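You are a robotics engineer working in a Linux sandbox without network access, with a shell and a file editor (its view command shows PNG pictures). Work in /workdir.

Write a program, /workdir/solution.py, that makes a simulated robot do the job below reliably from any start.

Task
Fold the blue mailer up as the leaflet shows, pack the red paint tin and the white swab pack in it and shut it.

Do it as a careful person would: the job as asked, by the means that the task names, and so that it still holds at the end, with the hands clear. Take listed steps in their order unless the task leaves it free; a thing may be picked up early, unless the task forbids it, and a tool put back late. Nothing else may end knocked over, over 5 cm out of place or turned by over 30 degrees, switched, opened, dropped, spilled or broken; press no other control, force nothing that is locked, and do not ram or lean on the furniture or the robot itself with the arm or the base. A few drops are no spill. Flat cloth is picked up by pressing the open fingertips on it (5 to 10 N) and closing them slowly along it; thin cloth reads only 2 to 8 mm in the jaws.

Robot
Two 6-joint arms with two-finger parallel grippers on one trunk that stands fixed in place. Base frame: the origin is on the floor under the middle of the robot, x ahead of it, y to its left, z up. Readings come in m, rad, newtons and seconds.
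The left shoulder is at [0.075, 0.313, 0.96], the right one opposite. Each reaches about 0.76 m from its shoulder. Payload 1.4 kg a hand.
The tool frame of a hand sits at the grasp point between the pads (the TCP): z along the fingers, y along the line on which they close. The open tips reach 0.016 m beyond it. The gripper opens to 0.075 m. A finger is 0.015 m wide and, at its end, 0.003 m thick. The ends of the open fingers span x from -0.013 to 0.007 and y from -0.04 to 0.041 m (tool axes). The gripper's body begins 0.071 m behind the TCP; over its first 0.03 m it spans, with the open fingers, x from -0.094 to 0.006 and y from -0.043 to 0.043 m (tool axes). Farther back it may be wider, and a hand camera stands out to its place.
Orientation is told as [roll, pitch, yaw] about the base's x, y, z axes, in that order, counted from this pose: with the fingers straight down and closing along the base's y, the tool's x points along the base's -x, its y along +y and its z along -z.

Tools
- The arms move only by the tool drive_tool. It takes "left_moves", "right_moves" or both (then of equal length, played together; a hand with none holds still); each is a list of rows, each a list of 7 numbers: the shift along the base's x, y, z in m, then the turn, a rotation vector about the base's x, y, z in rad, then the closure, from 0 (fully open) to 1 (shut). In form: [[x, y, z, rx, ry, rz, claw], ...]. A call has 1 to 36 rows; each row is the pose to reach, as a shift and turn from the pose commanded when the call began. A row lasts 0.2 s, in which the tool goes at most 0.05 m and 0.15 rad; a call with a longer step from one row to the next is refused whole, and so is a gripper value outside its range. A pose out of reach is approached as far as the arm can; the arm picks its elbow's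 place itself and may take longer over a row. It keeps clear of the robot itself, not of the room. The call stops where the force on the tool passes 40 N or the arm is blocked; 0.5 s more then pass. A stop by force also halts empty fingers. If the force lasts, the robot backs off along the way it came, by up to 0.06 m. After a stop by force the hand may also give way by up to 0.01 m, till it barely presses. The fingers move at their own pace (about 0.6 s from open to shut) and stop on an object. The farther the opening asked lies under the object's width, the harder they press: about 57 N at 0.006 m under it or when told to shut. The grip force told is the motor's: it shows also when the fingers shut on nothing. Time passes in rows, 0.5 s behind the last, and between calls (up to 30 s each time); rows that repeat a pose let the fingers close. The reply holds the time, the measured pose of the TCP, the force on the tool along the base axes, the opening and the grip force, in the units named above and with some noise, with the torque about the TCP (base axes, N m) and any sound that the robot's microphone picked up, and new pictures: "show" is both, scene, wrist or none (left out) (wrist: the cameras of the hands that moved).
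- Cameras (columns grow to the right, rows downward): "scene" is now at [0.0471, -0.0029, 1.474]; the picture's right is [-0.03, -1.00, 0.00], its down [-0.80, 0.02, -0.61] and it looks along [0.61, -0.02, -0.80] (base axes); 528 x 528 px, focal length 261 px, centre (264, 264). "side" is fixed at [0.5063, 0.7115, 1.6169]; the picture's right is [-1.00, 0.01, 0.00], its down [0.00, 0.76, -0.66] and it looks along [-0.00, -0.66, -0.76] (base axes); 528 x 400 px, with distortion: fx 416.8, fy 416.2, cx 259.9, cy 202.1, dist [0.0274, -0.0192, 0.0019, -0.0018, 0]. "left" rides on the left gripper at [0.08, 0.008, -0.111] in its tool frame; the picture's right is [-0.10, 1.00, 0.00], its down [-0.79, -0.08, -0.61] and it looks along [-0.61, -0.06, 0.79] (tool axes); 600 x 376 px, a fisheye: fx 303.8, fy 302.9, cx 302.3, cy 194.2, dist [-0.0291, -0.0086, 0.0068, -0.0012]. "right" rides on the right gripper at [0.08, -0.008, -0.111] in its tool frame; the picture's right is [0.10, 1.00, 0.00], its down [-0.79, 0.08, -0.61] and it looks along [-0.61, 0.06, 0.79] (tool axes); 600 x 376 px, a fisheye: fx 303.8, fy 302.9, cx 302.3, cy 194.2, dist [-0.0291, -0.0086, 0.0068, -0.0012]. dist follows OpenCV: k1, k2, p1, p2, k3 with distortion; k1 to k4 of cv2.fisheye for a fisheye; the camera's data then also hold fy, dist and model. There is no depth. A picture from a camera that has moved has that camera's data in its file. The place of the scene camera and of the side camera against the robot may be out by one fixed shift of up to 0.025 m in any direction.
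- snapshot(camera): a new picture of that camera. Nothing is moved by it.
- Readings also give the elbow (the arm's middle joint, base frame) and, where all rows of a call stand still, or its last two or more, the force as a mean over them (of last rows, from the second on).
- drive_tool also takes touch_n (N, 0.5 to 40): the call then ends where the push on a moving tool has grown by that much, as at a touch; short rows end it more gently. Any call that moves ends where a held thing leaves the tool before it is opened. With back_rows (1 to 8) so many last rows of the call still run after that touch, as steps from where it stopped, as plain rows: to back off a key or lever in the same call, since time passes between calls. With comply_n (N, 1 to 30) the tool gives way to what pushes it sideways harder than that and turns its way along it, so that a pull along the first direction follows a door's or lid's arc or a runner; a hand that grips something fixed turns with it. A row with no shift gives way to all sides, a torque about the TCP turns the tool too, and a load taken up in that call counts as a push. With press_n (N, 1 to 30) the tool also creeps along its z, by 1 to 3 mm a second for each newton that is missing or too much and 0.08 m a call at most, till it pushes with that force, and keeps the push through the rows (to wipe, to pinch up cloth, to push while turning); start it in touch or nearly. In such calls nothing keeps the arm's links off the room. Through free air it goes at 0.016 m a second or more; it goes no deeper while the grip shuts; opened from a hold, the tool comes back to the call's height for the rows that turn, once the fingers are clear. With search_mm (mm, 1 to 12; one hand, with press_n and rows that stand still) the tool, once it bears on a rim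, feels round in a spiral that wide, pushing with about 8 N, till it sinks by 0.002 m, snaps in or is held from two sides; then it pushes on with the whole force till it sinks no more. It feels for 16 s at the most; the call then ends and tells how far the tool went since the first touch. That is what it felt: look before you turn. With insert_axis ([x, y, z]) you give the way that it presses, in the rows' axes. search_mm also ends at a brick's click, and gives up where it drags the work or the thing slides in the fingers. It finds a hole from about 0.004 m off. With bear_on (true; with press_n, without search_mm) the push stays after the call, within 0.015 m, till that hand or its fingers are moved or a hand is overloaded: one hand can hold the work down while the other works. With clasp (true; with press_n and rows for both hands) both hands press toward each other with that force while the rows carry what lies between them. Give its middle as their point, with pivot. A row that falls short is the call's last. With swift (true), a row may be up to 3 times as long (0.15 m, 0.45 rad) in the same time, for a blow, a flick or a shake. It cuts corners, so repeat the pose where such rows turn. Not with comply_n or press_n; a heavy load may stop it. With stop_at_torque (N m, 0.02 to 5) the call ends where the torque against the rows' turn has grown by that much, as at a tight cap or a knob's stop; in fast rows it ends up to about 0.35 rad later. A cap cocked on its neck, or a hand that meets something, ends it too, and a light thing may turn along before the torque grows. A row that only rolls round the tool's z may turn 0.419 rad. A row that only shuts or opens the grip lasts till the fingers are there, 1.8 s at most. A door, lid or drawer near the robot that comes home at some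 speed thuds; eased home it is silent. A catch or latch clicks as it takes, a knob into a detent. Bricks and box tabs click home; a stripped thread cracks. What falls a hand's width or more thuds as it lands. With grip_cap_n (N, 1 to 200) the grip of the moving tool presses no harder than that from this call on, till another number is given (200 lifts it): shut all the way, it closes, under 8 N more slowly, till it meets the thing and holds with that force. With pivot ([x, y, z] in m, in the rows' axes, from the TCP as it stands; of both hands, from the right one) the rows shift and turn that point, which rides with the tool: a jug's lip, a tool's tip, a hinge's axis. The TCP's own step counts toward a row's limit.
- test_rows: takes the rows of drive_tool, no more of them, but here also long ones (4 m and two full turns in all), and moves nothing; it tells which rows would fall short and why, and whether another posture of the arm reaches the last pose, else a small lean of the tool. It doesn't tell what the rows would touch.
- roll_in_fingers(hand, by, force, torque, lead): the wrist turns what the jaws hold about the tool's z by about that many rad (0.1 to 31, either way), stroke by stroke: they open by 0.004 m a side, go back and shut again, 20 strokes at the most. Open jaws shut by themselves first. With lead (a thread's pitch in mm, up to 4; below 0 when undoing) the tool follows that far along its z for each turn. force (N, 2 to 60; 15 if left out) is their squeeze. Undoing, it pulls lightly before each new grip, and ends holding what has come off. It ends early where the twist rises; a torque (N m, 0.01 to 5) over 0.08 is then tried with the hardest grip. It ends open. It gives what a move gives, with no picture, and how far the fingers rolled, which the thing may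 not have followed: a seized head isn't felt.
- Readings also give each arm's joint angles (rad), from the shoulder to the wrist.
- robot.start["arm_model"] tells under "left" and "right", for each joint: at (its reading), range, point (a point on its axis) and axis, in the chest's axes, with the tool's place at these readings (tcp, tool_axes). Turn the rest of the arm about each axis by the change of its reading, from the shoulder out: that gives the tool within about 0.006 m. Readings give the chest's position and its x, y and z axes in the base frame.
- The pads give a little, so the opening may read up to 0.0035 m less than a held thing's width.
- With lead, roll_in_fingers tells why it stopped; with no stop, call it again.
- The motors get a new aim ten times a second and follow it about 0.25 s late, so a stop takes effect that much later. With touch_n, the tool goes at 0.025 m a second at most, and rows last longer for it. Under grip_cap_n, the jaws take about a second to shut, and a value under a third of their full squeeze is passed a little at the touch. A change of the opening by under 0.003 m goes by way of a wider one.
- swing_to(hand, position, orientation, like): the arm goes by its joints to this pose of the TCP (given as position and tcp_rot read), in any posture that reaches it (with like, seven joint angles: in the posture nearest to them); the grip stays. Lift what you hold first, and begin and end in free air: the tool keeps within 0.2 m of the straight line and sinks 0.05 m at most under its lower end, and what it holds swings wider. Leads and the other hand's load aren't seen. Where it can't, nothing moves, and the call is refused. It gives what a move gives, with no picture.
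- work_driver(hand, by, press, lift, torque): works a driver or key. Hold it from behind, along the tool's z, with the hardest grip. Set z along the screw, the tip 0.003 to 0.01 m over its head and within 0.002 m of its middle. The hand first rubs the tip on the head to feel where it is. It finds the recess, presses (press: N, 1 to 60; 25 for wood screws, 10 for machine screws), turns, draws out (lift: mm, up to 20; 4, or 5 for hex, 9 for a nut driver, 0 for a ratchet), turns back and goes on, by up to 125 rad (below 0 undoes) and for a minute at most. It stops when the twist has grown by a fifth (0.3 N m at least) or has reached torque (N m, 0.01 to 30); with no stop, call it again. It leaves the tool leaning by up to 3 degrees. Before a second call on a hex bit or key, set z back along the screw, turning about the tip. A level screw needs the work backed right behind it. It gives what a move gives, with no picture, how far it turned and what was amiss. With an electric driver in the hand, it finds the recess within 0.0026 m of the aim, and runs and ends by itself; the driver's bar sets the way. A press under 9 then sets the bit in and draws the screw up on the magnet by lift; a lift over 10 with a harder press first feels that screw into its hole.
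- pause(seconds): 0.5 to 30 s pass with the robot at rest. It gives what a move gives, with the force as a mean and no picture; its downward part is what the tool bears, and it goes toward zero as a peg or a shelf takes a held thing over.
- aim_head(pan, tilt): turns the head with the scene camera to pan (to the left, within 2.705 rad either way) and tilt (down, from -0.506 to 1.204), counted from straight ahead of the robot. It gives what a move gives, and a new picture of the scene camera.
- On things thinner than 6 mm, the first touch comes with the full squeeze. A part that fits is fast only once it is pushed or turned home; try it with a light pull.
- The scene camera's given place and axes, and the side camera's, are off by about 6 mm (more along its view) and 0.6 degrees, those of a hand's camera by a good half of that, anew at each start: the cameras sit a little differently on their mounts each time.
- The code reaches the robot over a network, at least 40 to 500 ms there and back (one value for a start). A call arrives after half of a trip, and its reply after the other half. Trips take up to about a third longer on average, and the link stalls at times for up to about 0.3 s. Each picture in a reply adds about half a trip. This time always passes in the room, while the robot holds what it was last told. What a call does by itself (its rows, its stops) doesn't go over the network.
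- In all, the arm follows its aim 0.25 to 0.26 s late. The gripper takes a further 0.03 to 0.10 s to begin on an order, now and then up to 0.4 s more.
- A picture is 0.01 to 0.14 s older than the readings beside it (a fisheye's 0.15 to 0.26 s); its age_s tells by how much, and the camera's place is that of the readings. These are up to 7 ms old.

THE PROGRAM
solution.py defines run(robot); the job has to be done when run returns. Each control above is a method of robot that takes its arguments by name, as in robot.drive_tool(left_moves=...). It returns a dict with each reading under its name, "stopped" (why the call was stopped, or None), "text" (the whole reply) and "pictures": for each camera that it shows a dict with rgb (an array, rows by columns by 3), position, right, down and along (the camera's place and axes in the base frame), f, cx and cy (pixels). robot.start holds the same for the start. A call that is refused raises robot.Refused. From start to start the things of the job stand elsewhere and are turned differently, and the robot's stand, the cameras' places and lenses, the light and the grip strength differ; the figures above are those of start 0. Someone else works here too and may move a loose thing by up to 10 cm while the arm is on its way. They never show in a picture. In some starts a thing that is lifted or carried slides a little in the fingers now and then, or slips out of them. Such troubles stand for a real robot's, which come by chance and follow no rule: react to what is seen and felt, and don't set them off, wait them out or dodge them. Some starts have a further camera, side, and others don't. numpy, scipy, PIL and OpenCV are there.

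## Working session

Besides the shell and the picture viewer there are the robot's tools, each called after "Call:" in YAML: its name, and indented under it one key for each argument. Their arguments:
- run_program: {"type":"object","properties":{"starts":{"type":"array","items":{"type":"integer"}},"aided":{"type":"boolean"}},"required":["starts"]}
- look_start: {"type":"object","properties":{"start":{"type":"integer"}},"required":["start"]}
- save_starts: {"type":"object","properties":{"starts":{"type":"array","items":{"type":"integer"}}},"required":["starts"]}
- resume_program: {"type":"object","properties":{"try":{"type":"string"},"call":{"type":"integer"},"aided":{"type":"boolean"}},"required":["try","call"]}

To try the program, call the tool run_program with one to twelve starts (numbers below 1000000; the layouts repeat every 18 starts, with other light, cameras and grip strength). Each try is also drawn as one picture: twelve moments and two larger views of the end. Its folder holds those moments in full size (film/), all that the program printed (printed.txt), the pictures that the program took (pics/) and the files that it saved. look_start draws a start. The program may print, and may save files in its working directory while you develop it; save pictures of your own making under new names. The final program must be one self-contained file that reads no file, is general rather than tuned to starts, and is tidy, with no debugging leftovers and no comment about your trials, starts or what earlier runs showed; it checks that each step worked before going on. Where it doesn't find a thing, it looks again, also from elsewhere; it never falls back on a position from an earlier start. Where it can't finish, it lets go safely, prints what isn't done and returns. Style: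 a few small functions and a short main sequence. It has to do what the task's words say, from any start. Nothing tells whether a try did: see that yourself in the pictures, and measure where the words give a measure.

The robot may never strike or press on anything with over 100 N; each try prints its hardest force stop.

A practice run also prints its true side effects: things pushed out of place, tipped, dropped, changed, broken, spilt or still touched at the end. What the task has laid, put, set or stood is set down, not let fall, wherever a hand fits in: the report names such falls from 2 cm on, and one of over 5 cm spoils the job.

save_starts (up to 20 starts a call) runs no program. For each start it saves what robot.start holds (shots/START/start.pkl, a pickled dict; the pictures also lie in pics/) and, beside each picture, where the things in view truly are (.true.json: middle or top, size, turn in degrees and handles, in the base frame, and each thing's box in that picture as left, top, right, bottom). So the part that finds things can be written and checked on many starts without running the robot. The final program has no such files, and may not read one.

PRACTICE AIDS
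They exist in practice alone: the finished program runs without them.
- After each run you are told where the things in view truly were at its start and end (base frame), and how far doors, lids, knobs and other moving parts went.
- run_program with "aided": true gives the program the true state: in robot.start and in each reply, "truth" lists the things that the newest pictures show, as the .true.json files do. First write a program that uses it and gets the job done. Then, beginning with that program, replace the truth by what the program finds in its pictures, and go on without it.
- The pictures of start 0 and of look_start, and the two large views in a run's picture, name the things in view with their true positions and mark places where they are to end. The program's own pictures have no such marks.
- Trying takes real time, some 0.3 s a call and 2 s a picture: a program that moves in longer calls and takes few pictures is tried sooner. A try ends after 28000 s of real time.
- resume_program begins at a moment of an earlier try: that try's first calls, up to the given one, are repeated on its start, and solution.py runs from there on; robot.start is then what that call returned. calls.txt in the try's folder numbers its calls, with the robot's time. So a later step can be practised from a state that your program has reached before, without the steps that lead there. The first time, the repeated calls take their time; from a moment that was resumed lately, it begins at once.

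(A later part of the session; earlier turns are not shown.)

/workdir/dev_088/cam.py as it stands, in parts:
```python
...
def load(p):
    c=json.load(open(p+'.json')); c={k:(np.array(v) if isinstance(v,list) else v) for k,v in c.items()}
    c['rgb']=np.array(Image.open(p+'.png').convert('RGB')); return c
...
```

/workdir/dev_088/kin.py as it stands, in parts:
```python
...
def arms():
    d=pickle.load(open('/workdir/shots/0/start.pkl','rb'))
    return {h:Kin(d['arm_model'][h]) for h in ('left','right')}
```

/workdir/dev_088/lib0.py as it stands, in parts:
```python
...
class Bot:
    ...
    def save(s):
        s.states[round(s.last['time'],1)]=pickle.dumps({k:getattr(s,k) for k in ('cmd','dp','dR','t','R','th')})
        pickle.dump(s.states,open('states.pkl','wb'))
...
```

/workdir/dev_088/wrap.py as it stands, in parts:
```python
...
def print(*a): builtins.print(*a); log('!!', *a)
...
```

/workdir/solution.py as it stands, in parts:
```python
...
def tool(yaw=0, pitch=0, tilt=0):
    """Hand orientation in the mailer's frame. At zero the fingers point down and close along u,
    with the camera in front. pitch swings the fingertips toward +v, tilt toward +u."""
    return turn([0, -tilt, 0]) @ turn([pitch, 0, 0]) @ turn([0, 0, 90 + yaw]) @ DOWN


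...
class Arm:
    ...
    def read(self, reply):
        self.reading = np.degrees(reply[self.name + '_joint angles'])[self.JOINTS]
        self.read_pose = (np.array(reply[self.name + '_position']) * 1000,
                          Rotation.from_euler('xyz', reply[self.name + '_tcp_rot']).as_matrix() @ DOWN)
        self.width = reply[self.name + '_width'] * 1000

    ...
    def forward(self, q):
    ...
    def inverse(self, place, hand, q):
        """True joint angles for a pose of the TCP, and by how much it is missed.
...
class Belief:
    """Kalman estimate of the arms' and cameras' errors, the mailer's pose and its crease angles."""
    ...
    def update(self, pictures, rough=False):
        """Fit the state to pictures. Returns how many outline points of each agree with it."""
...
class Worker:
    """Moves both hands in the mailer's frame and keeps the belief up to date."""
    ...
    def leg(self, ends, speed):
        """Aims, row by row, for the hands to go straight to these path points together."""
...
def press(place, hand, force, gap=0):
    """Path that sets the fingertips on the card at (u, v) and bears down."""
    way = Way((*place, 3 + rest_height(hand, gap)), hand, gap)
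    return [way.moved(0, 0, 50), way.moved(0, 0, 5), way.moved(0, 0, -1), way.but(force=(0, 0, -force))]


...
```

```bash
cd /workdir && sed -n '735,842p;1108,1149p' solution.py; python3 - <<'EOF'
from PIL import Image
fs=['runs/088_start87/film/06_93s.png','runs/088_start87/film/07_115s.png','runs/088_start87/film/08_141s.png']
ims=[Image.open(f).convert('RGB') for f in fs]
im=Image.new('RGB',(sum(i.width for i in ims),ims[0].height))
x=0
for i in ims: im.paste(i,(x,0)); x+=i.width
im.save('/tmp/m87.png'); print(im.size)
EOF
cat runs/088_start42/calls.txt | sed -n 45,135p | paste - - - - ; ls runs/088_start42/film; ls runs/088_start87/pics | grep png | sed -n 60,90p | paste -s
```

```text
def reach(worker, name, u, v):
    """Level distance of a point of the mailer's frame from the foot of an arm."""
    origin, frame = worker.belief.frame()
    return np.linalg.norm((origin + frame @ [u, v, 0] - worker.arms[name].points[0])[:2])


def distance(worker):
    """How far ahead of the robot the mailer lies."""
    return worker.belief.mean[Belief.POSE[0]]


def clamp(worker, u, v, force):
    """Set one finger of each open hand on the table beside two opposite edges and clamp the blank between them."""
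    land, press = {}, {}
    for name, s in SIDE.items():
        pitch = np.clip((reach(worker, name, s * (u - 37), v) - 400) / 4, -12, 36)
        way = Way((u + 8, v, 0), tool(0, pitch, -7), 46, at=(5 if pitch > 0 else -8, -23, 16))
        land[name] = sided(name, [way.moved(0, 0, 35), way.moved(0, 0, 5), way.moved(0, 0, -2),
                                  way.but(force=(0, 0, -3))])
        press[name] = sided(name, [way.moved(-6, 0, 0, force=(-force, 0, -3))])
    worker.move(speed=(30, 15, 4), **land)
    worker.move(speed=3, hold=1, **press)
    span = worker.tip('right', press['right'][0].at)[0] - worker.tip('left', press['left'][0].at)[0]
    return {name: path[0] for name, path in press.items()} if span > 2 * u - 16 else None


def let_go(worker, out=15, up=110):
    paths = {}
    for name, s in SIDE.items():
        way = worker.here(name)
        way = way.but(place=worker.tip(name, way.at), force=np.zeros(3))
        paths[name] = [way.moved(s * out, 0, w) for w in (3, up)]
    worker.move(speed=(10, 30), **paths)


def review(worker, *cameras, shift=3, yaw=2, expected=(), spread=18):
    """Look at the mailer, which may have shifted and whose creases may or may not have the expected angles."""
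    worker.belief.loosen(shift, yaw)
    for crease, angle in dict(expected).items():
        worker.belief.expect(crease, angle, spread)
    if not worker.look(*cameras, 'scene'):
        free = [name for name in HANDS if name != worker.holder]
        worker.move(**{name: sided(name, [AWAY]) for name in free}, hold=1)
        worker.belief.loosen(30, 10)
        if not worker.look(*free, 'scene'):
            raise Trouble('the mailer is not to be seen')
        worker.move(**{name: sided(name, [ASIDE]) for name in free}, hold=1)
    return worker.belief.angles()


def slide(worker, tolerance=15):
    """Clamp the flat blank by a pair of ears and slide it to its work place, square to the robot."""
    belief, goal, index = worker.belief, worker.place, Belief.POSE[[0, 1, 3]]
    worker.placed = True
    for slides in range(6):
        *now, yaw = belief.mean[index]
        shift = turn(-yaw * UP) @ [*np.subtract(goal, now), 0]
        if np.linalg.norm(shift) < tolerance and abs(yaw + 90) < tolerance / 3.5 and (now[0] > 272 or slides > 1):
            return
        far = max(reach(worker, name, s * 111, 80) for name, s in SIDE.items()) > 550
        held = clamp(worker, 148, -75 if far else 80, 7)
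        if held:
            paths = {name: [] for name in HANDS}
            for share in np.linspace(0, 1, 6):
                part = turn(share * (-90 - yaw) * UP)
                for name, way in held.items():
                    upright = turn([share * np.clip(shift[1] / 4, min(0, -57 * way.hand[1, 2]), 0), 0, 0])
                    paths[name].append(way.but(place=part @ way.place + share * shift, hand=part @ upright @ way.hand,
                                               force=part @ (way.force * [1, 1, 0.4])))
            worker.move(speed=10, hold=1, **paths)
            belief.mean[index] = *goal, -90
        let_go(worker)
        review(worker, *HANDS, shift=8 + 0.1 * np.linalg.norm(shift), yaw=3 + 0.1 * abs(yaw + 90))
    raise Trouble('the mailer does not slide into place')


def squeeze_wing(worker):
    """Clamp the lid by its wings and bend the right one up, so that a fingertip can get under it.
    The clamp eases as the wing rises, or the blank would shoot away when the crease gives."""
    held, angle = clamp(worker, 142, 197, 11), 0
    if held:
        way = held['right']
        floor = worker.tip('right', way.at)[2]
        for drive in np.arange(2.5, 6.6, 0.65):
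            edge, out = arc(87, 55, angle + 11)[0], arc(87, 55, angle + 6)[1]
            force = -np.interp(angle, (5, 15, 22), (11, 8.5, 7)) * out + drive * np.array([-out[2], 0, out[0]])
            worker.move(speed=2.6, right=[way.but(place=edge + [2, 197, floor - 1.5],
                                                  hand=turn([0, angle + 6, 0]) @ way.hand, force=force)],
                        left=[held['left'].but(force=(-force[0], 0, -3))])
            angle = np.degrees(np.arcsin(np.clip((worker.tip('right', way.at)[2] - floor) / 55, 0, 1)))
            if angle > 29:
                break
    let_go(worker, 30, 60)
    review(worker, 'right', shift=8, yaw=3, expected={'right wing': sprung(max(10, angle))})


def lid_path(angles):
    """Path on which the shut right hand, behind the lid, carries it and the back wall forward."""
    path = []
    for angle in angles:
        u, along, off, yaw, pitch, tilt = (np.interp(angle, (0, 20, 50, 80, 100, 115, 130, 160), row) for row in (
            (64, 64, 64, 62, 58, 40, 20, 10), (190, 188, 178, 170, 165, 150, 140, 135), (17, 16, 13, 9, 7, 6, 5, 4),
            (0, 0, 0, 0, 5, 20, 40, 50), (20, 14, 10, 2, -10, -12, -12, -10), (-55, -66, -66, -58, -44, -38, -28, -25)))
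        place, inward = on('lid', u, along, {'back': angle})
        path.append(Way(place - off * inward, tool(yaw, pitch, tilt), 0, 2.0 * inward + [-1, 0, 0]))
    return path




def lower_wing(worker):
    """Push a wing that stands too steep to be a ramp back down."""
    steep = worker.belief.angles()['right wing'] + 25
    path = [against('right wing', 128, 195, {'right wing': angle}, tool(0, 20, tilt), face=-1)
            for angle, tilt in ((steep, -25), (45, -25), (20, -25), (1, -25))]
    go(worker, 'right', [path[0].moved(0, 0, 45), *path, path[-1].but(force=(0, 0, -3)), path[-1].moved(40, 0, 45)],
       speed=(30, 15, 10), hold=1)


def lift_lid(worker):
    """With a fingertip under the raised wing and then under the lid, bend the back wall up."""
    first = Way((150, 190, 3), tool(0, 20, -55), at=(6, -3, 16))
    worker.move(speed=(30, 10, 4),
                left=press((-38, -8), tool(-90, np.interp(worker.place[0], (285, 330), (6, 10)), 5), 20))
    if worker.belief.angles()['right wing'] > 36:
        lower_wing(worker)
    worker.move(speed=(30, 10, 4), right=[first.moved(6, 0, 40), first.moved(2, 0, 7), first])
    worker.move(speed=6, right=[first.moved(-40, 0, 0), first.moved(-78, 0, 1, force=(-2, 0, 1))])
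    worker.move(speed=12, right=lid_path(range(20, 91, 10)))
    worker.move(speed=15, right=unloaded(lid_path(range(80, 20, -10))))
    worker.move(left=unpress(worker, 'left'))


def overbend_back_wall(worker, from_aside):
    """Carry the lid on until the ears bear on the side panels, so that the back wall stays as steep as it can.
    The left hand holds a side panel down; near the robot's trunk it does so farther back."""
    x, y = worker.belief.mean[Belief.POSE[:2]]
    cramped = np.interp(x, (320, 345), (1, 0)) * np.interp(y, (-110, -60), (1, 0))
    v = 20 + max(np.clip(300 - x, 0, 22), 11 * cramped)
    worker.move(speed=(30, 30, 10, 4), left=press((-152, v), tool(0, -3 * cramped, 38), 22))
    if from_aside:
        low = unloaded(lid_path([20]))[0]
        worker.move(speed=(30, 15), right=[low.moved(130, 10, 10), low])
    worker.move(speed=12, right=lid_path([*range(40, 141, 10), 146]))
    path = unloaded(lid_path(range(130, 40, -10)))
    worker.move(speed=15, right=path)
    worker.move(right=[path[-1].moved(120, 10, 20), ASIDE],
                left=unpress(worker, 'left') + sided('left', [ASIDE]), hold=1)


(1920, 400)
45 69.2 s drive_tool	46 69.4 s snapshot	47 69.7 s snapshot	48 70.0 s snapshot
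49 73.7 s drive_tool	50 75.6 s drive_tool	51 77.6 s drive_tool	52 78.7 s drive_tool
53 81.8 s drive_tool	54 85.1 s drive_tool	55 86.2 s drive_tool	56 89.3 s drive_tool
57 92.6 s drive_tool	58 92.8 s snapshot	59 93.1 s snapshot	60 93.4 s snapshot
61 98.7 s drive_tool	62 100.6 s drive_tool	63 102.8 s drive_tool	64 104.5 s drive_tool
65 107.6 s drive_tool	66 110.9 s drive_tool	67 112.0 s drive_tool	68 115.1 s drive_tool
69 118.4 s drive_tool	70 118.6 s snapshot	71 118.8 s snapshot	72 119.1 s snapshot
73 124.4 s drive_tool	74 126.3 s drive_tool	75 128.1 s drive_tool	76 132.0 s drive_tool
77 134.0 s drive_tool	78 134.1 s snapshot	79 134.4 s snapshot	80 138.6 s drive_tool
81 140.1 s drive_tool	82 143.3 s drive_tool	83 145.5 s drive_tool	84 145.7 s snapshot
85 145.9 s snapshot	86 146.2 s snapshot	87 153.4 s drive_tool	88 159.8 s drive_tool
89 162.7 s drive_tool	90 166.2 s drive_tool	91 170.3 s drive_tool	92 173.4 s drive_tool
93 176.1 s drive_tool	94 182.5 s drive_tool	95 188.0 s drive_tool	96 192.5 s drive_tool
97 200.5 s drive_tool	98 201.8 s drive_tool	99 202.0 s snapshot	100 202.3 s snapshot
101 202.6 s snapshot	102 208.3 s drive_tool	103 215.4 s drive_tool	104 218.3 s drive_tool
105 221.9 s drive_tool	106 226.1 s drive_tool	107 229.2 s drive_tool	108 231.9 s drive_tool
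109 238.2 s drive_tool	110 243.8 s drive_tool	111 248.4 s drive_tool	112 256.4 s drive_tool
113 257.7 s drive_tool	114 257.9 s snapshot	115 258.1 s snapshot	116 258.4 s snapshot
117 266.9 s drive_tool	118 270.2 s drive_tool	119 270.4 s snapshot	120 270.7 s snapshot
121 271.0 s snapshot	122 274.6 s drive_tool	123 276.3 s drive_tool	124 280.0 s drive_tool
125 282.0 s drive_tool	126 283.8 s drive_tool	127 284.0 s snapshot	128 284.2 s snapshot
129 292.7 s drive_tool	130 294.8 s drive_tool	131 300.3 s drive_tool	132 306.9 s drive_tool
133 310.4 s drive_tool	134 310.6 s snapshot	135 310.9 s snapshot	
00_0s.png
01_59s.png
02_99s.png
03_182s.png
04_324s.png
05_422s.png
06_486s.png
07_521s.png
08_556s.png
09_620s.png
10_667s.png
11_710s.png
```

View /tmp/m87.png

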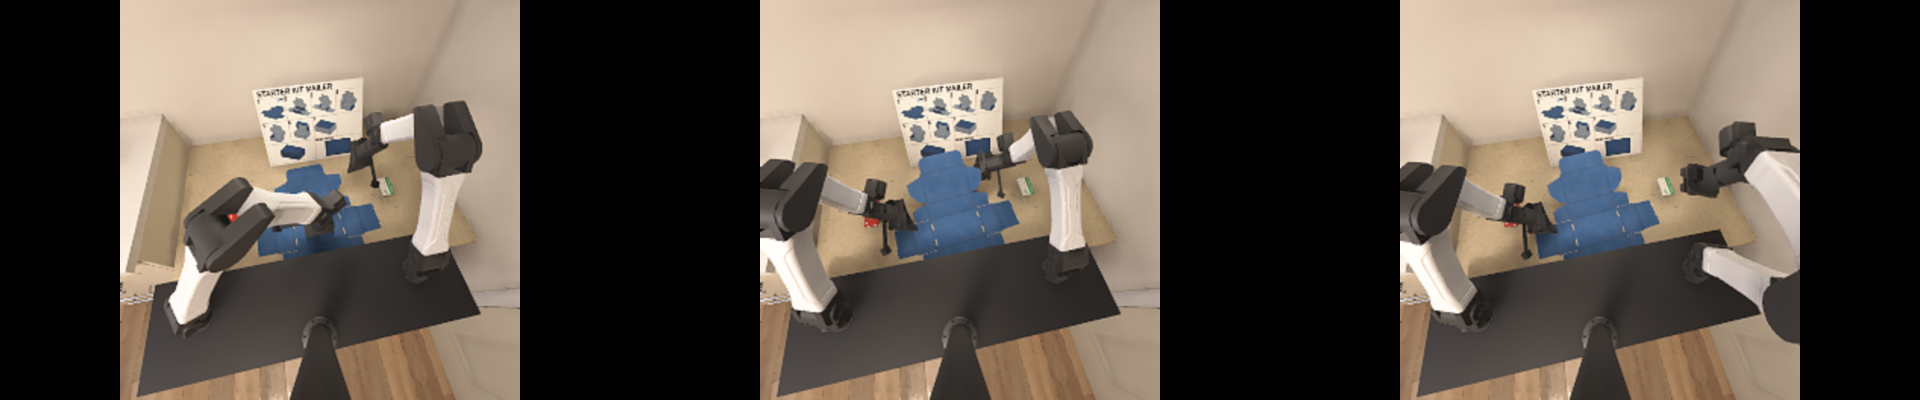

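```bash
cd /workdir; ls runs | tail -60 | paste -s | cut -c1-1200; grep -l -i "out of reach\|blocked\|robot itself" runs/0[6-8]*/out.txt | tail -30; grep -h -i "out of reach\|blocked\|robot itself" runs/0[6-8]*/out.txt | cut -c1-420 | tail -20; cat dev/wrap.py; cat dev/dry.py | head -90
```

```text
082_start18	082_start19	082_start22	082_start25	082_start26	082_start29	082_start31	082_start33	082_start34	082_start6	083_start18	083_start20	083_start21	083_start26	083_start31	083_start34	083_start35	083_start41	083_start45	083_start46	083_start50	083_start6	084_start36	084_start40	084_start43	084_start44	084_start49	084_start51	084_start56	084_start59	084_start63	084_start64	084_start68	084_start70	085_start40	086_start59	087_start37	087_start39	087_start47	087_start52	087_start53	087_start58	087_start61	087_start62	087_start69	087_start74	087_start77	087_start81	088_start38	088_start42	088_start48	088_start54	088_start67	088_start80	088_start82	088_start86	088_start87	088_start88	088_start95	088_start99
runs/073_start14/out.txt
runs/074_start0/out.txt
runs/074_start1/out.txt
runs/074_start15/out.txt
runs/074_start16/out.txt
runs/074_start5/out.txt
runs/074_start7/out.txt
runs/074_start9/out.txt
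runs/075_start0/out.txt
runs/075_start15/out.txt
runs/081_start28/out.txt
runs/081_start6/out.txt
runs/082_start18/out.txt
runs/082_start31/out.txt
runs/082_start33/out.txt
runs/082_start34/out.txt
runs/082_start6/out.txt
runs/083_start18/out.txt
runs/083_start34/out.txt
runs/083_start46/out.txt
runs/083_start6/out.txt
runs/084_start51/out.txt
runs/084_start56/out.txt
runs/084_start59/out.txt
runs/084_start63/out.txt
   >>  ['right hand out of reach, approached as far as the arm can: row 1 (row 1: the arm would meet the other arm; short by 0.009 m and 0.017 rad)', 'the left forearm leant on something, up to 9 N', 'hardest press of base, trunk or arm so far: 134 N']
   >>  ["right hand out of reach, approached as far as the arm can: row 1 (row 1: the arm would meet the robot's body; short by 0.016 m and 0.105 rad)", 'the left forearm leant on something, up to 9 N', 'hardest press of base, trunk or arm so far: 134 N']
   >>  ["right hand out of reach, approached as far as the arm can: row 5 (row 5: the arm would meet the robot's body; short by 0.012 m and 0.07 rad)", 'heard: thud, thud']
   >> stopped in row 4 (right hand): the arm was blocked (arm near the robot's body); the commanded pose is now the measured one ["right hand out of reach, approached as far as the arm can: row 4 (row 4: the arm would meet the robot's body; short by 0.022 m and 0.105 rad)"]
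   >>  ["right hand out of reach, approached as far as the arm can: row 2 (row 2: the arm would meet the robot's body; short by 0.005 m and 0.017 rad)"]
   >>  ["right hand out of reach, approached as far as the arm can: row 7 (row 7: the arm would meet the robot's body; short by 0.011 m and 0.035 rad)"]
   >>  ["right hand out of reach, approached as far as the arm can: row 15 (row 15: the arm would meet the robot's body; short by 0.004 m and 0.087 rad)"]
   >>  ["right hand out of reach, approached as far as the arm can: row 1 (row 1: the arm would meet the robot's body; short by 0.018 m and 0.017 rad)"]
   >>  ["right hand out of reach, approached as far as the arm can: row 1 (row 1: the arm would meet the robot's body; short by 0.016 m and 0.0 rad)"]
   >>  ["right hand out of reach, approached as far as the arm can: row 1 (row 1: the arm would meet the robot's body; short by 0.015 m and 0.14 rad)"]
   >>  ["right hand out of reach, approached as far as the arm can: row 1 (row 1: the arm would meet the robot's body; short by 0.008 m and 0.122 rad)"]
   >>  ["right hand out of reach, approached as far as the arm can: row 1 (row 1: the arm would meet the robot's body; short by 0.018 m and 0.017 rad)"]
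   >>  ["right hand out of reach, approached as far as the arm can: row 1 (row 1: the arm would meet the robot's body; short by 0.014 m and 0.0 rad)"]
   >>  ["right hand out of reach, approached as far as the arm can: row 1 (row 1: the arm would meet the robot's body; short by 0.014 m and 0.122 rad)"]
   >>  ["right hand out of reach, approached as far as the arm can: row 1 (row 1: the arm would meet the robot's body; short by 0.008 m and 0.122 rad)"]
   >>  ["right hand out of reach, approached as far as the arm can: row 1 (row 1: the arm would meet the robot's body; short by 0.019 m and 0.017 rad)"]
   >>  ["right hand out of reach, approached as far as the arm can: row 1 (row 1: the arm would meet the robot's body; short by 0.016 m and 0.0 rad)"]
   >>  ["right hand out of reach, approached as far as the arm can: row 1 (row 1: the arm would meet the robot's body; short by 0.014 m and 0.122 rad)"]
   >>  ["right hand out of reach, approached as far as the arm can: row 1 (row 1: the arm would meet the robot's body; short by 0.017 m and 0.035 rad)"]
   >>  ["right hand out of reach, approached as far as the arm can: row 1 (row 1: the arm would meet the robot's body; short by 0.018 m and 0.105 rad)"]


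# ---- logging wrapper (makes no robot call of its own)
import time, builtins
cv2.setNumThreads(1); T0 = time.time(); OUT = open('out.txt', 'w')
def log(*a): builtins.print(*a, file=OUT, flush=True)
def print(*a): builtins.print(*a); log('!!', *a)
_Worker, _attempt, _find_item = Worker, attempt, find_item
fmt = lambda v: ','.join('%.0f' % x for x in v)
class Worker(_Worker):
    def send(s, rows, options):
        try: return _Worker.send(s, rows, options)
        finally:
            r = s.reply; fr = s.frame()[1]; line = f"t={r['time']:.1f}/{time.time() - T0:.0f} {sys._getframe(3).f_code.co_name}<{sys._getframe(4).f_code.co_name}"
            for h in rows[0]:
                w = s.here(h); line += f" {h[0].upper()} {fmt(s.tip(h, w.at))} e {fmt(s.tip(h, w.at) - w.place)} F {fmt(-np.array(r[h + '_contact_force']) @ fr)} w{s.arms[h].width:.1f}"
            log(line)
            extra = [l[:200] for l in r['text'].split('\n') if l and not l.startswith(('left_', 'right_', 'time', 'chest', 'head', 'stops so far', 'left joints', 'right joints', 'stopped in'))]
            if extra or r['stopped']: log('   >>', (r['stopped'] or '')[:120], extra)
    def look(s, *cams, **kw):
        old = s.belief.angles(); ok = _Worker.look(s, *cams, **kw)
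        log('LOOK %.0f' % s.reply['time'], ''.join(c[0] for c in cams), ok, fmt([100 * s.belief.agreement(p) for p in s.pictures]), 'at', fmt(s.belief.mean[Belief.POSE[[0, 1, 3]]]), ' '.join(f"{''.join(x[0] for x in k.split()) if ' ' in k else k}={v:.0f}" for k, v in s.belief.angles().items() if abs(v - old[k]) > 1))
        return ok
def attempt(worker, failure, step, *args, **kw):
    log('==', step.__name__, *args); return _attempt(worker, failure, step, *args, **kw)
def find_item(worker, picture, item, *a):
    spot = _find_item(worker, picture, item, *a); log('ITEM', item, picture.name, spot and fmt(spot)); return spot
import sys
# kinematic dry run: python3 dev/dry.py START [x=350] [v] [c]   (x= forces canonical pose; c = clearances)
import sys,pickle,json,os,re,numpy as np,cv2
D='/tmp/dry'+sys.argv[1]; os.makedirs(D,exist_ok=True); os.chdir(D)
src=re.sub(r'\nSTATE=.*\n','\n',open('/workdir/solution.py').read())
G={'DRY':True}; G.update({a.split('=')[0]:float(a.split('=')[1]) for a in sys.argv[2:] if a[0].isupper()}); exec(src,G)
Rot,turn,DOWN=G['Rotation'],G['turn'],G['DOWN']
opt=dict((a.split('=')+[1])[:2] for a in sys.argv[2:])
def cloud(gap):
    Z=np.arange(16,-72,-4.); zs=[-80,-55,-37,-12,16]; P={}
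    pts=[(x,s*(gap/2+y),z) for z in Z for x in np.linspace(6,np.interp(z,zs,[-94,-94,-55,-30,-9]),3+int((16-z)/6)) for y in (0,np.interp(z,zs,[27,27,17,8,3])) for s in (-1,1)]
    pts=np.array(pts); P['tip']=pts[pts[:,2]>-5]; P['finger']=pts[pts[:,2]<=-5]
    box=lambda x,y,z,d=8: np.array([(a,b,c) for a in np.linspace(*x,2+int((x[1]-x[0])/d)) for b in np.linspace(*y,2+int((y[1]-y[0])/d)) for c in np.linspace(*z,2+int((z[1]-z[0])/d)) if a in x or b in y or c in z])
    P['body']=np.r_[box((-94,6),(-50,50),(-101,-71)),box((-80,-8),(-36,36),(-230,-101),12)]
    P['cam']=np.r_[box((62,100),(-26,26),(-140,-102)),box((-8,62),(-15,15),(-128,-108))]
    return P
def panel_dist(pts,angles):
    out={'table':pts[:,2].min()}
    for name,(rot,shift) in G['panel_frames'](angles).items():
        q=(pts-shift)@rot; poly=np.array(G['PANELS'][name][3],np.float32); near=q[np.abs(q[:,2])<12]
        near=near[((near[:,:2]>poly.min(0)-12)&(near[:,:2]<poly.max(0)+12)).all(1)]
        if len(near):
            d=np.array([-cv2.pointPolygonTest(poly,(float(a),float(b)),True) for a,b,_ in near]); v=np.hypot(np.maximum(d,0),near[:,2])-1.5
            ins=near[d<0,2]
            out[name]=-min(ins.max(),-ins.min())-1.5 if len(ins) and ins.max()>0>ins.min() else v.min()
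    return out
class R:
    class Refused(Exception): pass
    def __init__(s,n):
        s.start=pickle.load(open(f'/workdir/shots/{n}/start.pkl','rb'))
        s.T=json.load(open(f'/workdir/shots/{n}/pics/000_scene.true.json')); s.start['truth']=s.T; s.t=0
    def rep(s):
        r=dict(time=s.t,text='',stopped=None,truth=s.T)
        for h,a in s.w.arms.items():
            p,Q=a.forward(a.goal)[:2]
            r.update({h+'_position':p/1000,h+'_tcp_rot':Rot.from_matrix(Q@DOWN).as_euler('xyz'),h+'_width':max(a.gap,3)/1000,h+'_contact_force':[0,0,0],h+'_joint angles':np.radians(np.insert(a.goal,2,0))})
        return r
    def drive_tool(s,**k):
        s.t+=0.2*len(k.get('left_moves',k.get('right_moves')))+0.8
        return s.rep()
    def pause(s,seconds): s.t+=seconds; return s.rep()
W=G['Worker']; init=W.__init__
def i2(s,robot):
    init(s,robot); robot.w=s; m=s.tr['blue mailer']
    s.belief.mean[G['Belief'].POSE]=(float(opt['x']),float(opt.get('y',0)),740,float(opt.get('yaw',-90))) if 'x' in opt else (m['centre'][0]*1000,m['centre'][1]*1000,740,m['yaw'])
W.__init__=i2
leg=W.leg
def leg2(s,ends,speed):
    from scipy.spatial import cKDTree
    a0={**s.belief.angles(),**getattr(s,'held',{})}; a1=s.belief.angles(); s.held={}
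    for h,e in ends.items():
        key=tuple(np.round(np.abs(e.place),3)); s.held.update(G['HINT'].get(('m',key),G['HINT'].get(key,{})) if h=='left' else G['HINT'].get(key,{}))
    a1.update(s.held); st={h:s.here(h,ends[h].at if h in ends else None) for h in G['HANDS']}
    rows=leg(s,ends,speed); s.nleg=getattr(s,'nleg',0)+1; worst={}
    for h in ends:
        a=s.arms[h]; m=np.minimum(a.goal-a.range[:,0],a.range[:,1]-a.goal); m[2]=a.goal[2]-45
        if m.min()<9: worst[h[0]+' joint%d'%m.argmin()]=m.min()
    if 'c' in opt and s.placed:
        o,fr=s.belief.frame()
        for f in np.linspace(0,1,min(len(rows),6)+1)[1:]:
            ang={k:a0[k]+f*(a1[k]-a0[k]) for k in a0}; allp={}
            for h in G['HANDS']:
                a=st[h]; e=ends.get(h,a); Rm=turn(f*G['turn_of'](e.hand@a.hand.T))@a.hand; p=a.place+f*(e.place-a.place)-Rm@a.at
                g=a.gap if e.gap is None else a.gap+f*(e.gap-a.gap); parts={k:v@Rm.T+p for k,v in cloud(g).items()}; allp[h]=np.concatenate(list(parts.values()))
                for k,v in parts.items():
                    for n,d in panel_dist(v,ang).items():
                        if d<dict(tip=-3,finger=-1.5).get(k,5) and not (g<1 and n=='front' and k in ('tip','finger') and abs(p[1]+59)<45 and abs(Rm[1,1])>0.7 and abs(abs((p+Rm@G['TIP'])[0])-62)<3): key=f'{h[0]} {k}/{n}'; worst[key]=min(worst.get(key,99),d)
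                wp=allp[h]@fr.T+o; pl=wp[wp[:,2]<925]
                if len(pl) and pl[:,0].min()<175: worst[h[0]+' plate']=pl[:,0].min()-160
            d=cKDTree(allp['left']).query(allp['right'])[0].min()
            if d<45: worst['hands']=min(worst.get('hands',99),d)
    if worst: s.p('CLASH leg',s.nleg,{h[0]:np.round(e.place).tolist() for h,e in ends.items()},{k:round(v) for k,v in s.held.items()},' '.join(f'[{k} {v:.0f}]' for k,v in worst.items()))
    return rows
W.leg=leg2
import glob
G['DRY_TRUTH']=[t for f in glob.glob(f'/workdir/shots/{sys.argv[1]}/pics/*.true.json') for d in [json.load(open(f))] for t in (d['things'] if isinstance(d,dict) else d)]
r=R(int(sys.argv[1])); G['run'](r); print('time',round(r.t))
for l in open('out.txt'):
    if l.startswith('==') and 'q' not in opt or re.search(r'MISS ([5-9]|\d\d)',l) or 'CLASH' in l and 'c' in opt or 'v' in opt: print(l.strip().replace('CLASH ','').replace('.0',''))
```

```bash
cd /workdir && for f in runs/07[3-9]*/out.txt runs/08*/out.txt; do grep -B2 -m2 -i "out of reach\|blocked" $f | cut -c1-260 | sed "s|^|$(echo $f | cut -d/ -f2) |" | head -4; done | head -90; echo; for f in runs/08[2-7]*/out.txt; do grep -H -m1 "overbend" $f | cut -c1-150;  grep -B14 -m1 "overbend" $f | grep -i "LOOK" | tail -1 | cut -c1-80; done | paste - - | cut -c6-210
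```

```text
073_start14 TRACK [ 289.2 -109.6  742.7  -91.8]
073_start14 t=336.1 R e 11,-13,-12 L -83,-8,42 e -21,-3,-4 F 2,0,0 w57
073_start14    >>  ["right hand out of reach, approached as far as the arm can: row 7 (row 7: the arm would meet the robot's body; short by 0.005 m and 0.0 rad)"]
074_start0 LOOK 228 lrs [135,128,268]0.97 [388.   0. -87.] T 392 0 -87.0 rfe=86/83
074_start0 t=233.1/755 R 78,-119,80 e 0,0,0 F 1,0,0 w60
074_start0    >> stopped in row 11 (right hand): the arm was blocked (arm near the robot's body); the commanded pose is now the measured one ["right hand out of reach, approached as far as the arm can: row 10 (row 10: the arm would meet the robot's body; short by 0.005 m
074_start1 LOOK 211 lrs [117,154,254]0.94 [383. -22. -86.] T 383 -25 -86.0 
074_start1 t=215.4/708 R 90,-118,88 e 0,0,0 F 1,0,1 w60 MISS 3
074_start1    >> stopped in row 10 (right hand): the arm was blocked (arm near the robot's body); the commanded pose is now the measured one ["right hand out of reach, approached as far as the arm can: row 10 (row 10: the arm would meet the robot's body; short by 0.013 m
074_start1 --
074_start15 LOOK 107 rs [89,221]0.97 [270. -53. -88.] T 265 -49 -89.0 rw=21/24
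074_start15 t=114.4/330 R 151,188,1 e 1,-2,-2 F -1,1,-1 w0 L -22,-12,5 e 2,-2,1 F 0,1,-20 w0
074_start15    >>  ["left hand out of reach, approached as far as the arm can: row 27 (row 27: the arm would meet the robot's body; short by 0.004 m and 0.017 rad)"]
074_start15 --
074_start16 LOOK 210 lrs [132,148,241]0.96 [ 370. -109.  -87.] T 362 -112 -88.0 rfe=80/85
074_start16 t=213.7/696 R 99,-116,95 e 0,0,0 F 2,0,0 w60 MISS 11
074_start16    >> stopped in row 9 (right hand): the arm was blocked (arm near the robot's body); the commanded pose is now the measured one []
074_start16 --
074_start5 SPAN -2
074_start5 t=67.2/203 R 119,-116,1 e 9,18,1 F -9,-1,-1 w47 L -171,-159,3 e 13,34,3 F 5,-2,0 w46
074_start5    >>  ["left hand out of reach, approached as far as the arm can: row 13 (row 13: the arm would meet the robot's body; short by 0.007 m and 0.017 rad)"]
074_start5 --
074_start7 LOOK 258 lrs [126,132,244]0.96 [369. -61. -86.] T 370 -63 -87.0 
074_start7 t=263.8/861 R 85,-119,86 e 0,0,0 F 1,0,0 w60 MISS 7
074_start7    >> stopped in row 10 (right hand): the arm was blocked (arm near the robot's body); the commanded pose is now the measured one ["right hand out of reach, approached as far as the arm can: row 10 (row 10: the arm would meet the robot's body; short by 0.017 m
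074_start7 --
074_start9 LOOK 189 lrs [128,133,190]0.97 [371.  -2. -93.] T 383 -6 -93.0 
074_start9 t=193.2/590 L -91,-118,87 e 0,0,0 F 0,0,1 w60 MISS 2
074_start9    >> stopped in row 10 (left hand): the arm was blocked (arm near the robot's body); the commanded pose is now the measured one ["left hand out of reach, approached as far as the arm can: row 10 (row 10: the arm would meet the robot's body; short by 0.014 m a
074_start9 --
075_start0 SPAN -8
075_start0 t=92.0/256 R 124,196,14 e 0,0,0 F 0,0,0 w46 L -117,197,7 e 0,0,0 F 1,0,-1 w46
075_start0    >> stopped in row 3 (right hand): the arm was blocked (hand on something outside); the commanded pose is now the measured one []
075_start15 t=159.8/480 L -40,-5,53 e -3,2,-1 F 1,0,3 w0
075_start15 t=165.5/494 L -152,20,4 e 0,0,-1 F 0,0,-17 w0
075_start15    >>  ["left hand out of reach, approached as far as the arm can: row 25 (row 25: the arm would meet the robot's body; short by 0.009 m and 0.035 rad)"]
075_start15 --
081_start28 t=558.9/1760 R 93,40,24 e 1,0,0 F 1,0,-1 w9.3
081_start28 t=561.1/1767 R 126,-13,64 e -26,2,-34 F 0,-9,9 w10.9
081_start28    >>  ["right hand out of reach, approached as far as the arm can: row 6 (row 6: the arm would meet the robot's body; short by 0.003 m and 0.0 rad)"]
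081_start28 --
081_start6 SPAN -6
081_start6 t=84.8/151 L -125,198,6 e 0,0,0 F 0,-1,-2 w45.8 R 120,193,16 e 0,0,0 F -1,1,1 w45.8
081_start6    >> stopped in row 3 (right hand): the arm was blocked (hand on something outside); the commanded pose is now the measured one []
081_start6 --
082_start18 WEDGE 46 48 [ 4.9 -3.5 -2. ] [  5.5 -17.2 -15.1]
082_start18 t=617.2/1450 L 2,72,46 e 2,5,-4 F 1,0,-1 w0.0 R 3,-4,121 e 12,-16,-12 F 1,4,-4 w38.5
082_start18    >>  ['right hand out of reach, approached as far as the arm can: row 2 (row 2: the arm would meet the other arm; short by 0.005 m and 0.07 rad)']
082_start31 t=78.3/136 R 324,249,66 e -3,-2,-3 F 1,3,2 w74.4 MISS 1
082_start31 t=81.4/141 R 251,70,119 e 1,0,-1 F 0,1,0 w74.4
082_start31 TROUBLE the swab pack lies out of reach
082_start33 t=245.2/520 L -257,-53,47 e 0,-1,-1 F -1,0,0 w0.0
082_start33 t=246.3/523 L -257,-55,45 e -45,-13,37 F 0,1,-2 w0.0 R e 2,-9,-27
082_start33    >>  ["left hand out of reach, approached as far as the arm can: row 2 (row 2: the arm would meet the robot's body; short by 0.003 m and 0.0 rad)"]
082_start33 MISHAP a hand was stopped
082_start34 LOOK 238 ls [119,270]0.95 [ 350. -101.  -90.] T 343 -101 -89.0 lfe=62/83 rfe=92/85
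082_start34 t=242.6/497 L -254,-51,49 e 3,1,1 F 0,-1,-1 w0.0
082_start34    >>  ["left hand out of reach, approached as far as the arm can: row 15 (row 15: the arm would meet the robot's body; short by 0.005 m and 0.07 rad)"]
082_start6 SPAN -7
082_start6 t=85.3/152 L -121,196,5 e 0,0,0 F 1,0,-2 w45.8 R 120,196,19 e 0,0,0 F -1,0,1 w45.8
082_start6    >> stopped in row 5 (right hand): the arm was blocked (hand on something outside); the commanded pose is now the measured one []
082_start6 --
083_start18 SPAN -7
083_start18 t=93.4/190 L -122,199,6 e 0,0,0 F 1,-1,-1 w45.9 R 125,195,18 e 0,0,0 F 0,1,0 w45.5
083_start18    >> stopped in row 6 (right hand): the arm was blocked (hand on something outside); the commanded pose is now the measured one []
083_start34 t=113.0/230 L -39,-8,53 e -1,0,-1 F 1,-1,2 w0.0
083_start34 t=119.0/241 L -155,15,2 e -3,-5,-3 F 2,1,-28 w0.0
083_start34    >>  ["left hand out of reach, approached as far as the arm can: row 27 (row 27: the arm would meet the robot's body; short by 0.004 m and 0.017 rad)"]
083_start34 --
083_start46 t=224.7/520 L -257,-51,49 e 0,1,1 F -3,1,-2 w0.0
083_start46 t=226.3/525 L -255,-49,28 e -43,-7,20 F 1,0,-2 w0.0 R e 1,1,0
083_start46    >>  ["left hand out of reach, approached as far as the arm can: row 5 (row 5: the arm would meet the robot's body; short by 0.006 m and 0.0 rad)"]
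083_start46 MISHAP a hand was stopped
083_start6 SPAN -8
083_start6 t=83.6/163 L -120,197,5 e 0,0,0 F 1,0,-2 w45.9 R 121,194,16 e 0,0,0 F -1,0,1 w45.8
083_start6    >> stopped in row 4 (right hand): the arm was blocked (hand on something outside); the commanded pose is now the measured one []
083_start6 --
084_start51 t=161.7/308 R 65,148,83 e 1,1,-1 F 0,3,-2 w0.0
084_start51 t=166.7/314 L -152,49,43 e 53,49,-67 F 0,0,2 w0.0 R 199,43,109 e -6,43,-1 F -1,0,0 w0.0
084_start51    >>  ["right hand out of reach, approached as far as the arm can: row 21 (row 21: the arm would meet the robot's body; short by 0.003 m and 0.035 rad)"]
084_start51 --
084_start56 DISAGREE
084_start56 t=165.1/294 L -174,207,94 e -18,127,94 F -2,-3,1 w46.0 R 106,196,89 e -50,116,89 F 1,-2,0 w46.2 MISS 1
084_start56    >>  ["left hand out of reach, approached as far as the arm can: row 2 (row 2: the arm would meet the robot's body; short by 0.006 m and 0.0 rad)"]
084_start56 --
084_start59 t=780.1/2203 R 169,48,138 e 44,-34,-29 F 1,0,2 w74.9
084_start59 t=781.8/2208 R 206,6,113 e 1,6,3 F 0,-1,-1 w33.3
084_start59    >>  ["right hand out of reach, approached as far as the arm can: row 5 (row 5: the arm would meet the robot's body; short by 0.012 m and 0.07 rad)", 'heard: thud, thud']
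084_start59 --
084_start63 t=177.6/346 L -154,49,3 e -2,1,-3 F -1,-3,-23 w0.0

087_start37/out.txt:t=125.8/306 overbend_back_wall<raise_back_wall L -154,17,4 e -2,-2,-1 F -1,-1,-28 w0.0	LOOK 90 lrs True 99,98,94 at 352,-33,-90 
087_start39/out.txt:t=133.8/282 overbend_back_wall<raise_back_wall L -153,19,3 e -1,-1,-2 F 0,-1,-27 w0.0	LOOK 103 lrs True 99,99,95 at 359,-5,-91 
087_start47/out.txt:t=128.0/255 overbend_back_wall<raise_back_wall L -155,32,2 e -3,-5,-2 F -0,0,-29 w0.0	LOOK 92 rs True 97,95 at 284,-68,-86 rw=61
087_start52/out.txt:t=138.5/276 overbend_back_wall<raise_back_wall L -154,29,2 e -2,-2,-3 F 1,0,-29 w0.0	LOOK 103 rs True 98,93 at 299,-129,-88 rw=54
087_start53/out.txt:t=117.0/278 overbend_back_wall<raise_back_wall L -153,16,3 e -1,-4,-1 F -0,1,-28 w0.0	LOOK 86 rs True 97,91 at 348,-63,-89 
087_start58/out.txt:t=109.6/284 overbend_back_wall<raise_back_wall L -154,23,2 e -2,-3,-3 F -1,1,-27 w0.0	LOOK 75 rs True 97,95 at 330,-123,-91 rw=65
087_start61/out.txt:t=153.9/355 overbend_back_wall<raise_back_wall L -152,18,2 e -1,-2,-3 F -0,-0,-27 w0.0	LOOK 115 rs True 98,94 at 319,-55,-93 rw=37
087_start62/out.txt:t=128.7/287 overbend_back_wall<raise_back_wall L -154,24,3 e -2,-2,-2 F -1,-1,-28 w0.0	LOOK 97 rs True 98,96 at 294,-1,-88 rw=11
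087_start69/out.txt:t=125.9/270 overbend_back_wall<raise_back_wall L -154,36,2 e -2,-3,-3 F 0,1,-25 w0.0	LOOK 95 rs True 98,95 at 282,-57,-88 rw=34
087_start77/out.txt:t=145.8/327 overbend_back_wall<raise_back_wall L -153,18,2 e -1,-3,-3 F 1,0,-28 w0.0	LOOK 110 lrs True 99,99,95 at 352,-121,-89 
```

```bash
cd /workdir && grep -i "LOOK" runs/083_start34/out.txt | sed -n 1,12p | cut -c1-110; grep -i "LOOK" runs/075_start15/out.txt | sed -n 5,12p | cut -c1-110; grep -B8 -A12 -m1 "out of reach" runs/084_start63/out.txt | cut -c1-170; grep -l test_rows runs/*/solution.py | tail -3
cat > /tmp/geo.py <<'EOF'
import pickle,numpy as np,sys
sys.path.insert(0,'/workdir'); G={}; exec(open('/workdir/sol_088.py').read(),G); globals().update(G)
st=pickle.load(open('/workdir/shots/15/start.pkl','rb'))
class R: start=st
def case(tag,x,y,yaw,v=None,pitch=None,F=22,tilt=38,hy=0):
    w=Worker(R); w.placed=True; w.belief.mean[Belief.POSE]=x,y,740,yaw
    c=np.interp(x,(320,345),(1,0))*np.interp(y,(-110,-60),(1,0))
    if v is None: v=20+max(np.clip(300-x,0,22),11*c)
    if pitch is None: pitch=-3*c
    for way in press((-152,v),tool(hy,pitch,tilt),F): rows=w.leg({'left':way},10)
    p,Q,_=rows[-1]['left']; a=w.arms['left']; cam=p+Q@[80,8,-111]
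    q,_=a.inverse(p,Q,a.goal); pts=a.forward(q)[2]
    print(f'{tag:12s} v={v:.0f} pitch={pitch:.1f} cam',cam.round(),'tcp',p.round(),'q',q.round(),'elbow',pts[2].round(),'wrist',pts[3].round())
for c in [(352,-33,-90),(284,-68,-86),(299,-129,-88),(330,-123,-91),(319,-55,-93),(294,-1,-88),(282,-57,-88)]: case('pass',*c)
case('FAIL 75_15',270,-53,-88,20,0,17); case('FAIL 87',284,-58,-85); case('FAIL 87',280,-58,-85); case('FAIL 34',320,-111,-88,20,0)
case('new',284,-58,-85,42,0); case('new',284,-58,-85,42,-3); case('new',284,-58,-85,42,-6);case('new',305,-58,-85,28,0)
print(Worker(R).arms['left'].range.round())
EOF
python3 /tmp/geo.py
```

```text
LOOK 4 lr [191,196]0.99 [ 327. -120.  -84.] T 321 -111 -84.0 
LOOK 8 lr [226,205]0.99 [ 329. -112.  -84.] T 321 -111 -84.0 
LOOK 13 lr [121,104]0.99 [ 329. -112.  -84.] T 321 -111 -84.0 
LOOK 16 lr [130,133]0.99 [ 327. -113.  -84.] T 321 -111 -84.0 
LOOK 60 lrs [134,129,261]0.96 [ 328. -112.  -84.] T 321 -111 -84.0 
LOOK 70 lrs [158,174,234]0.97 [ 320. -104.  -89.] T 314 -103 -89.0 
LOOK 84 rs [73,228]0.95 [ 309. -123.  -86.] T 303 -122 -86.0 rw=58/57
LOOK 136 lrs [171,164,193]0.97 [ 309. -117.  -84.] T 302 -116 -84.0 
LOOK 159 lrs [170,155,188]0.97 [ 311. -118.  -84.] T 304 -118 -84.0 
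LOOK 182 lrs [174,156,192]0.97 [ 311. -121.  -83.] T 304 -120 -83.0 
LOOK 206 lrs [188,158,192]0.97 [ 312. -124.  -83.] T 305 -124 -83.0 
LOOK 80 lrs [151,113,180]0.97 [290. -59. -54.] T 284 -54 -54.0 
LOOK 93 lrs [169,150,208]0.97 [277. -51. -88.] T 272 -47 -89.0 
LOOK 105 rs [85,203]0.97 [267. -73. -95.] T 262 -69 -95.0 
LOOK 115 lrs [169,174,207]0.97 [274. -52. -90.] T 269 -48 -90.0 
LOOK 128 rs [78,218]0.97 [265. -69. -90.] T 259 -65 -90.0 rw=65/65
LOOK 138 lrs [171,158,214]0.97 [275. -50. -91.] T 270 -46 -91.0 
LOOK 183 lrs [101,115,116]0.94 [281. -45. -86.] T 275 -41 -86.0 rw=45/65
LOOK 193 rs [40,113]0.98 [276. -11. -73.] T 271 -9 -73.0 back=-0/23 lid=0/-2 base=0/17
SNAP 153 238 22 -116.0 lbe=-10 lid=4 rw=31
t=158.7/319 R 63,145,83 e -1,-1,-1 F 0,4,-2 w0.0
t=167.1/329 L -199,7,103 e 6,8,-7 F -1,-3,0 w0.0 R 206,0,111 e 1,0,1 F -1,-2,0 w0.0
t=168.7/332 L -207,-1,111 e -2,-1,1 F 0,-2,0 w0.0 R 206,0,110 e 1,0,0 F 0,-2,0 w0.0
LOOK 169 lrs [44,27,133]0.95 [ 228.   23. -114.] T 239 22 -116.0 back=44/38 lbe=0/-2
AGAIN the back wall is not raised
t=177.6/346 L -154,49,3 e -2,1,-3 F -1,-3,-23 w0.0
t=181.6/351 R 198,181,53 e 134,-5,24 F 1,1,-1 w0.0
   >>  ["right hand out of reach, approached as far as the arm can: row 15 (row 15: the arm would meet the robot's body; short by 0.004 m and 0.087 rad)"]
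MISHAP a hand was stopped
t=184.6/356 L -147,49,10 e 7,0,7 F -1,4,-2 w13.6
t=188.0/359 L -257,58,89 e -1,0,1 F -2,3,-1 w13.6
t=191.8/363 L -205,0,108 e 0,1,-2 F 1,-1,-1 w0.0
t=193.0/365 R 198,181,53 e 0,0,0 F 0,1,-1 w0.0
   >>  ["right hand out of reach, approached as far as the arm can: row 1 (row 1: the arm would meet the robot's body; short by 0.018 m and 0.017 rad)"]
t=194.2/366 R 198,181,53 e -122,17,-58 F 1,-1,-1 w13.9
   >>  ["right hand out of reach, approached as far as the arm can: row 1 (row 1: the arm would meet the robot's body; short by 0.016 m and 0.0 rad)"]
t=195.4/368 R 198,180,53 e -7,180,-57 F 2,-1,-1 w13.9
   >>  ["right hand out of reach, approached as far as the arm can: row 1 (row 1: the arm would meet the robot's body; short by 0.015 m and 0.14 rad)"]
LOOK 195 lrs [130,82,174]0.95 [ 228.   26. -115.] T 239 22 -116.0 lid=0/1
t=204.3/382 L -153,48,2 e -1,-1,-4 F -2,-1,-23 w0.0
runs/002_start0/solution.py
pass         v=20 pitch=-0.0 cam [260. 228. 792.] tcp [330. 179. 686.] q [ 11.  49. 117.  15.  68.  10.] elbow [ 275.  259. 1134.] wrist [390. 237. 911.]
pass         v=36 pitch=-0.5 cam [191. 192. 803.] tcp [266. 153. 695.] q [ 19.  40. 136.   0.  71.  24.] elbow [ 239.  238. 1163.] wrist [312. 213. 922.]
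pass         v=31 pitch=-3.0 cam [211. 142. 792.] tcp [280. 101. 680.] q [ 27.  47. 124.   6.  71.  30.] elbow [ 250.  201. 1139.] wrist [337. 156. 906.]
pass         v=27 pitch=-1.8 cam [247. 149. 785.] tcp [312. 104. 674.] q [ 25.  52. 114.  13.  70.  24.] elbow [ 268.  205. 1122.] wrist [375. 155. 899.]
pass         v=20 pitch=-0.0 cam [241. 211. 795.] tcp [309. 159. 688.] q [ 16.  47. 121.  12.  69.  12.] elbow [ 264.  243. 1141.] wrist [370. 214. 914.]
pass         v=26 pitch=-0.0 cam [208. 255. 806.] tcp [283. 207. 702.] q [  6.  39. 134.   7.  68.   7.] elbow [ 246.  279. 1164.] wrist [335. 269. 928.]
pass         v=38 pitch=-0.0 cam [199. 204. 803.] tcp [273. 161. 696.] q [ 17.  40. 134.   3.  70.  20.] elbow [ 243.  244. 1161.] wrist [323. 220. 923.]
FAIL 75_15   v=20 pitch=0.0 cam [178. 201. 813.] tcp [255. 151. 712.] q [ 18.  35. 141.  -2.  67.  22.] elbow [ 224.  246. 1175.] wrist [296. 223. 935.]
FAIL 87      v=36 pitch=-0.0 cam [186. 199. 804.] tcp [263. 161. 697.] q [ 17.  39. 138.  -1.  71.  24.] elbow [ 236.  245. 1166.] wrist [306. 223. 925.]
FAIL 87      v=40 pitch=-0.0 cam [186. 200. 804.] tcp [263. 162. 697.] q [ 17.  39. 138.  -1.  71.  24.] elbow [ 236.  245. 1166.] wrist [306. 224. 925.]
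FAIL 34      v=20 pitch=0.0 cam [212. 156. 792.] tcp [285. 117. 682.] q [ 25.  46. 126.   4.  72.  29.] elbow [ 250.  212. 1144.] wrist [335. 174. 910.]
new          v=42 pitch=0.0 cam [191. 200. 803.] tcp [268. 162. 696.] q [ 17.  39. 137.  -0.  70.  23.] elbow [ 239.  246. 1164.] wrist [312. 223. 924.]
new          v=42 pitch=-3.0 cam [202. 202. 804.] tcp [275. 161. 696.] q [ 16.  41. 133.   4.  70.  21.] elbow [ 245.  245. 1159.] wrist [327. 221. 922.]
new          v=42 pitch=-6.0 cam [212. 204. 804.] tcp [282. 159. 695.] q [ 16.  43. 129.   8.  69.  18.] elbow [ 252.  244. 1153.] wrist [341. 218. 919.]
new          v=28 pitch=0.0 cam [198. 199. 802.] tcp [274. 161. 695.] q [ 17.  40. 135.   1.  70.  23.] elbow [ 243.  245. 1161.] wrist [319. 222. 922.]
[[-148.  173.]
 [ -88.  118.]
 [   2.  175.]
 [ -88.   88.]
 [   2.  178.]
 [-118.  118.]]
```

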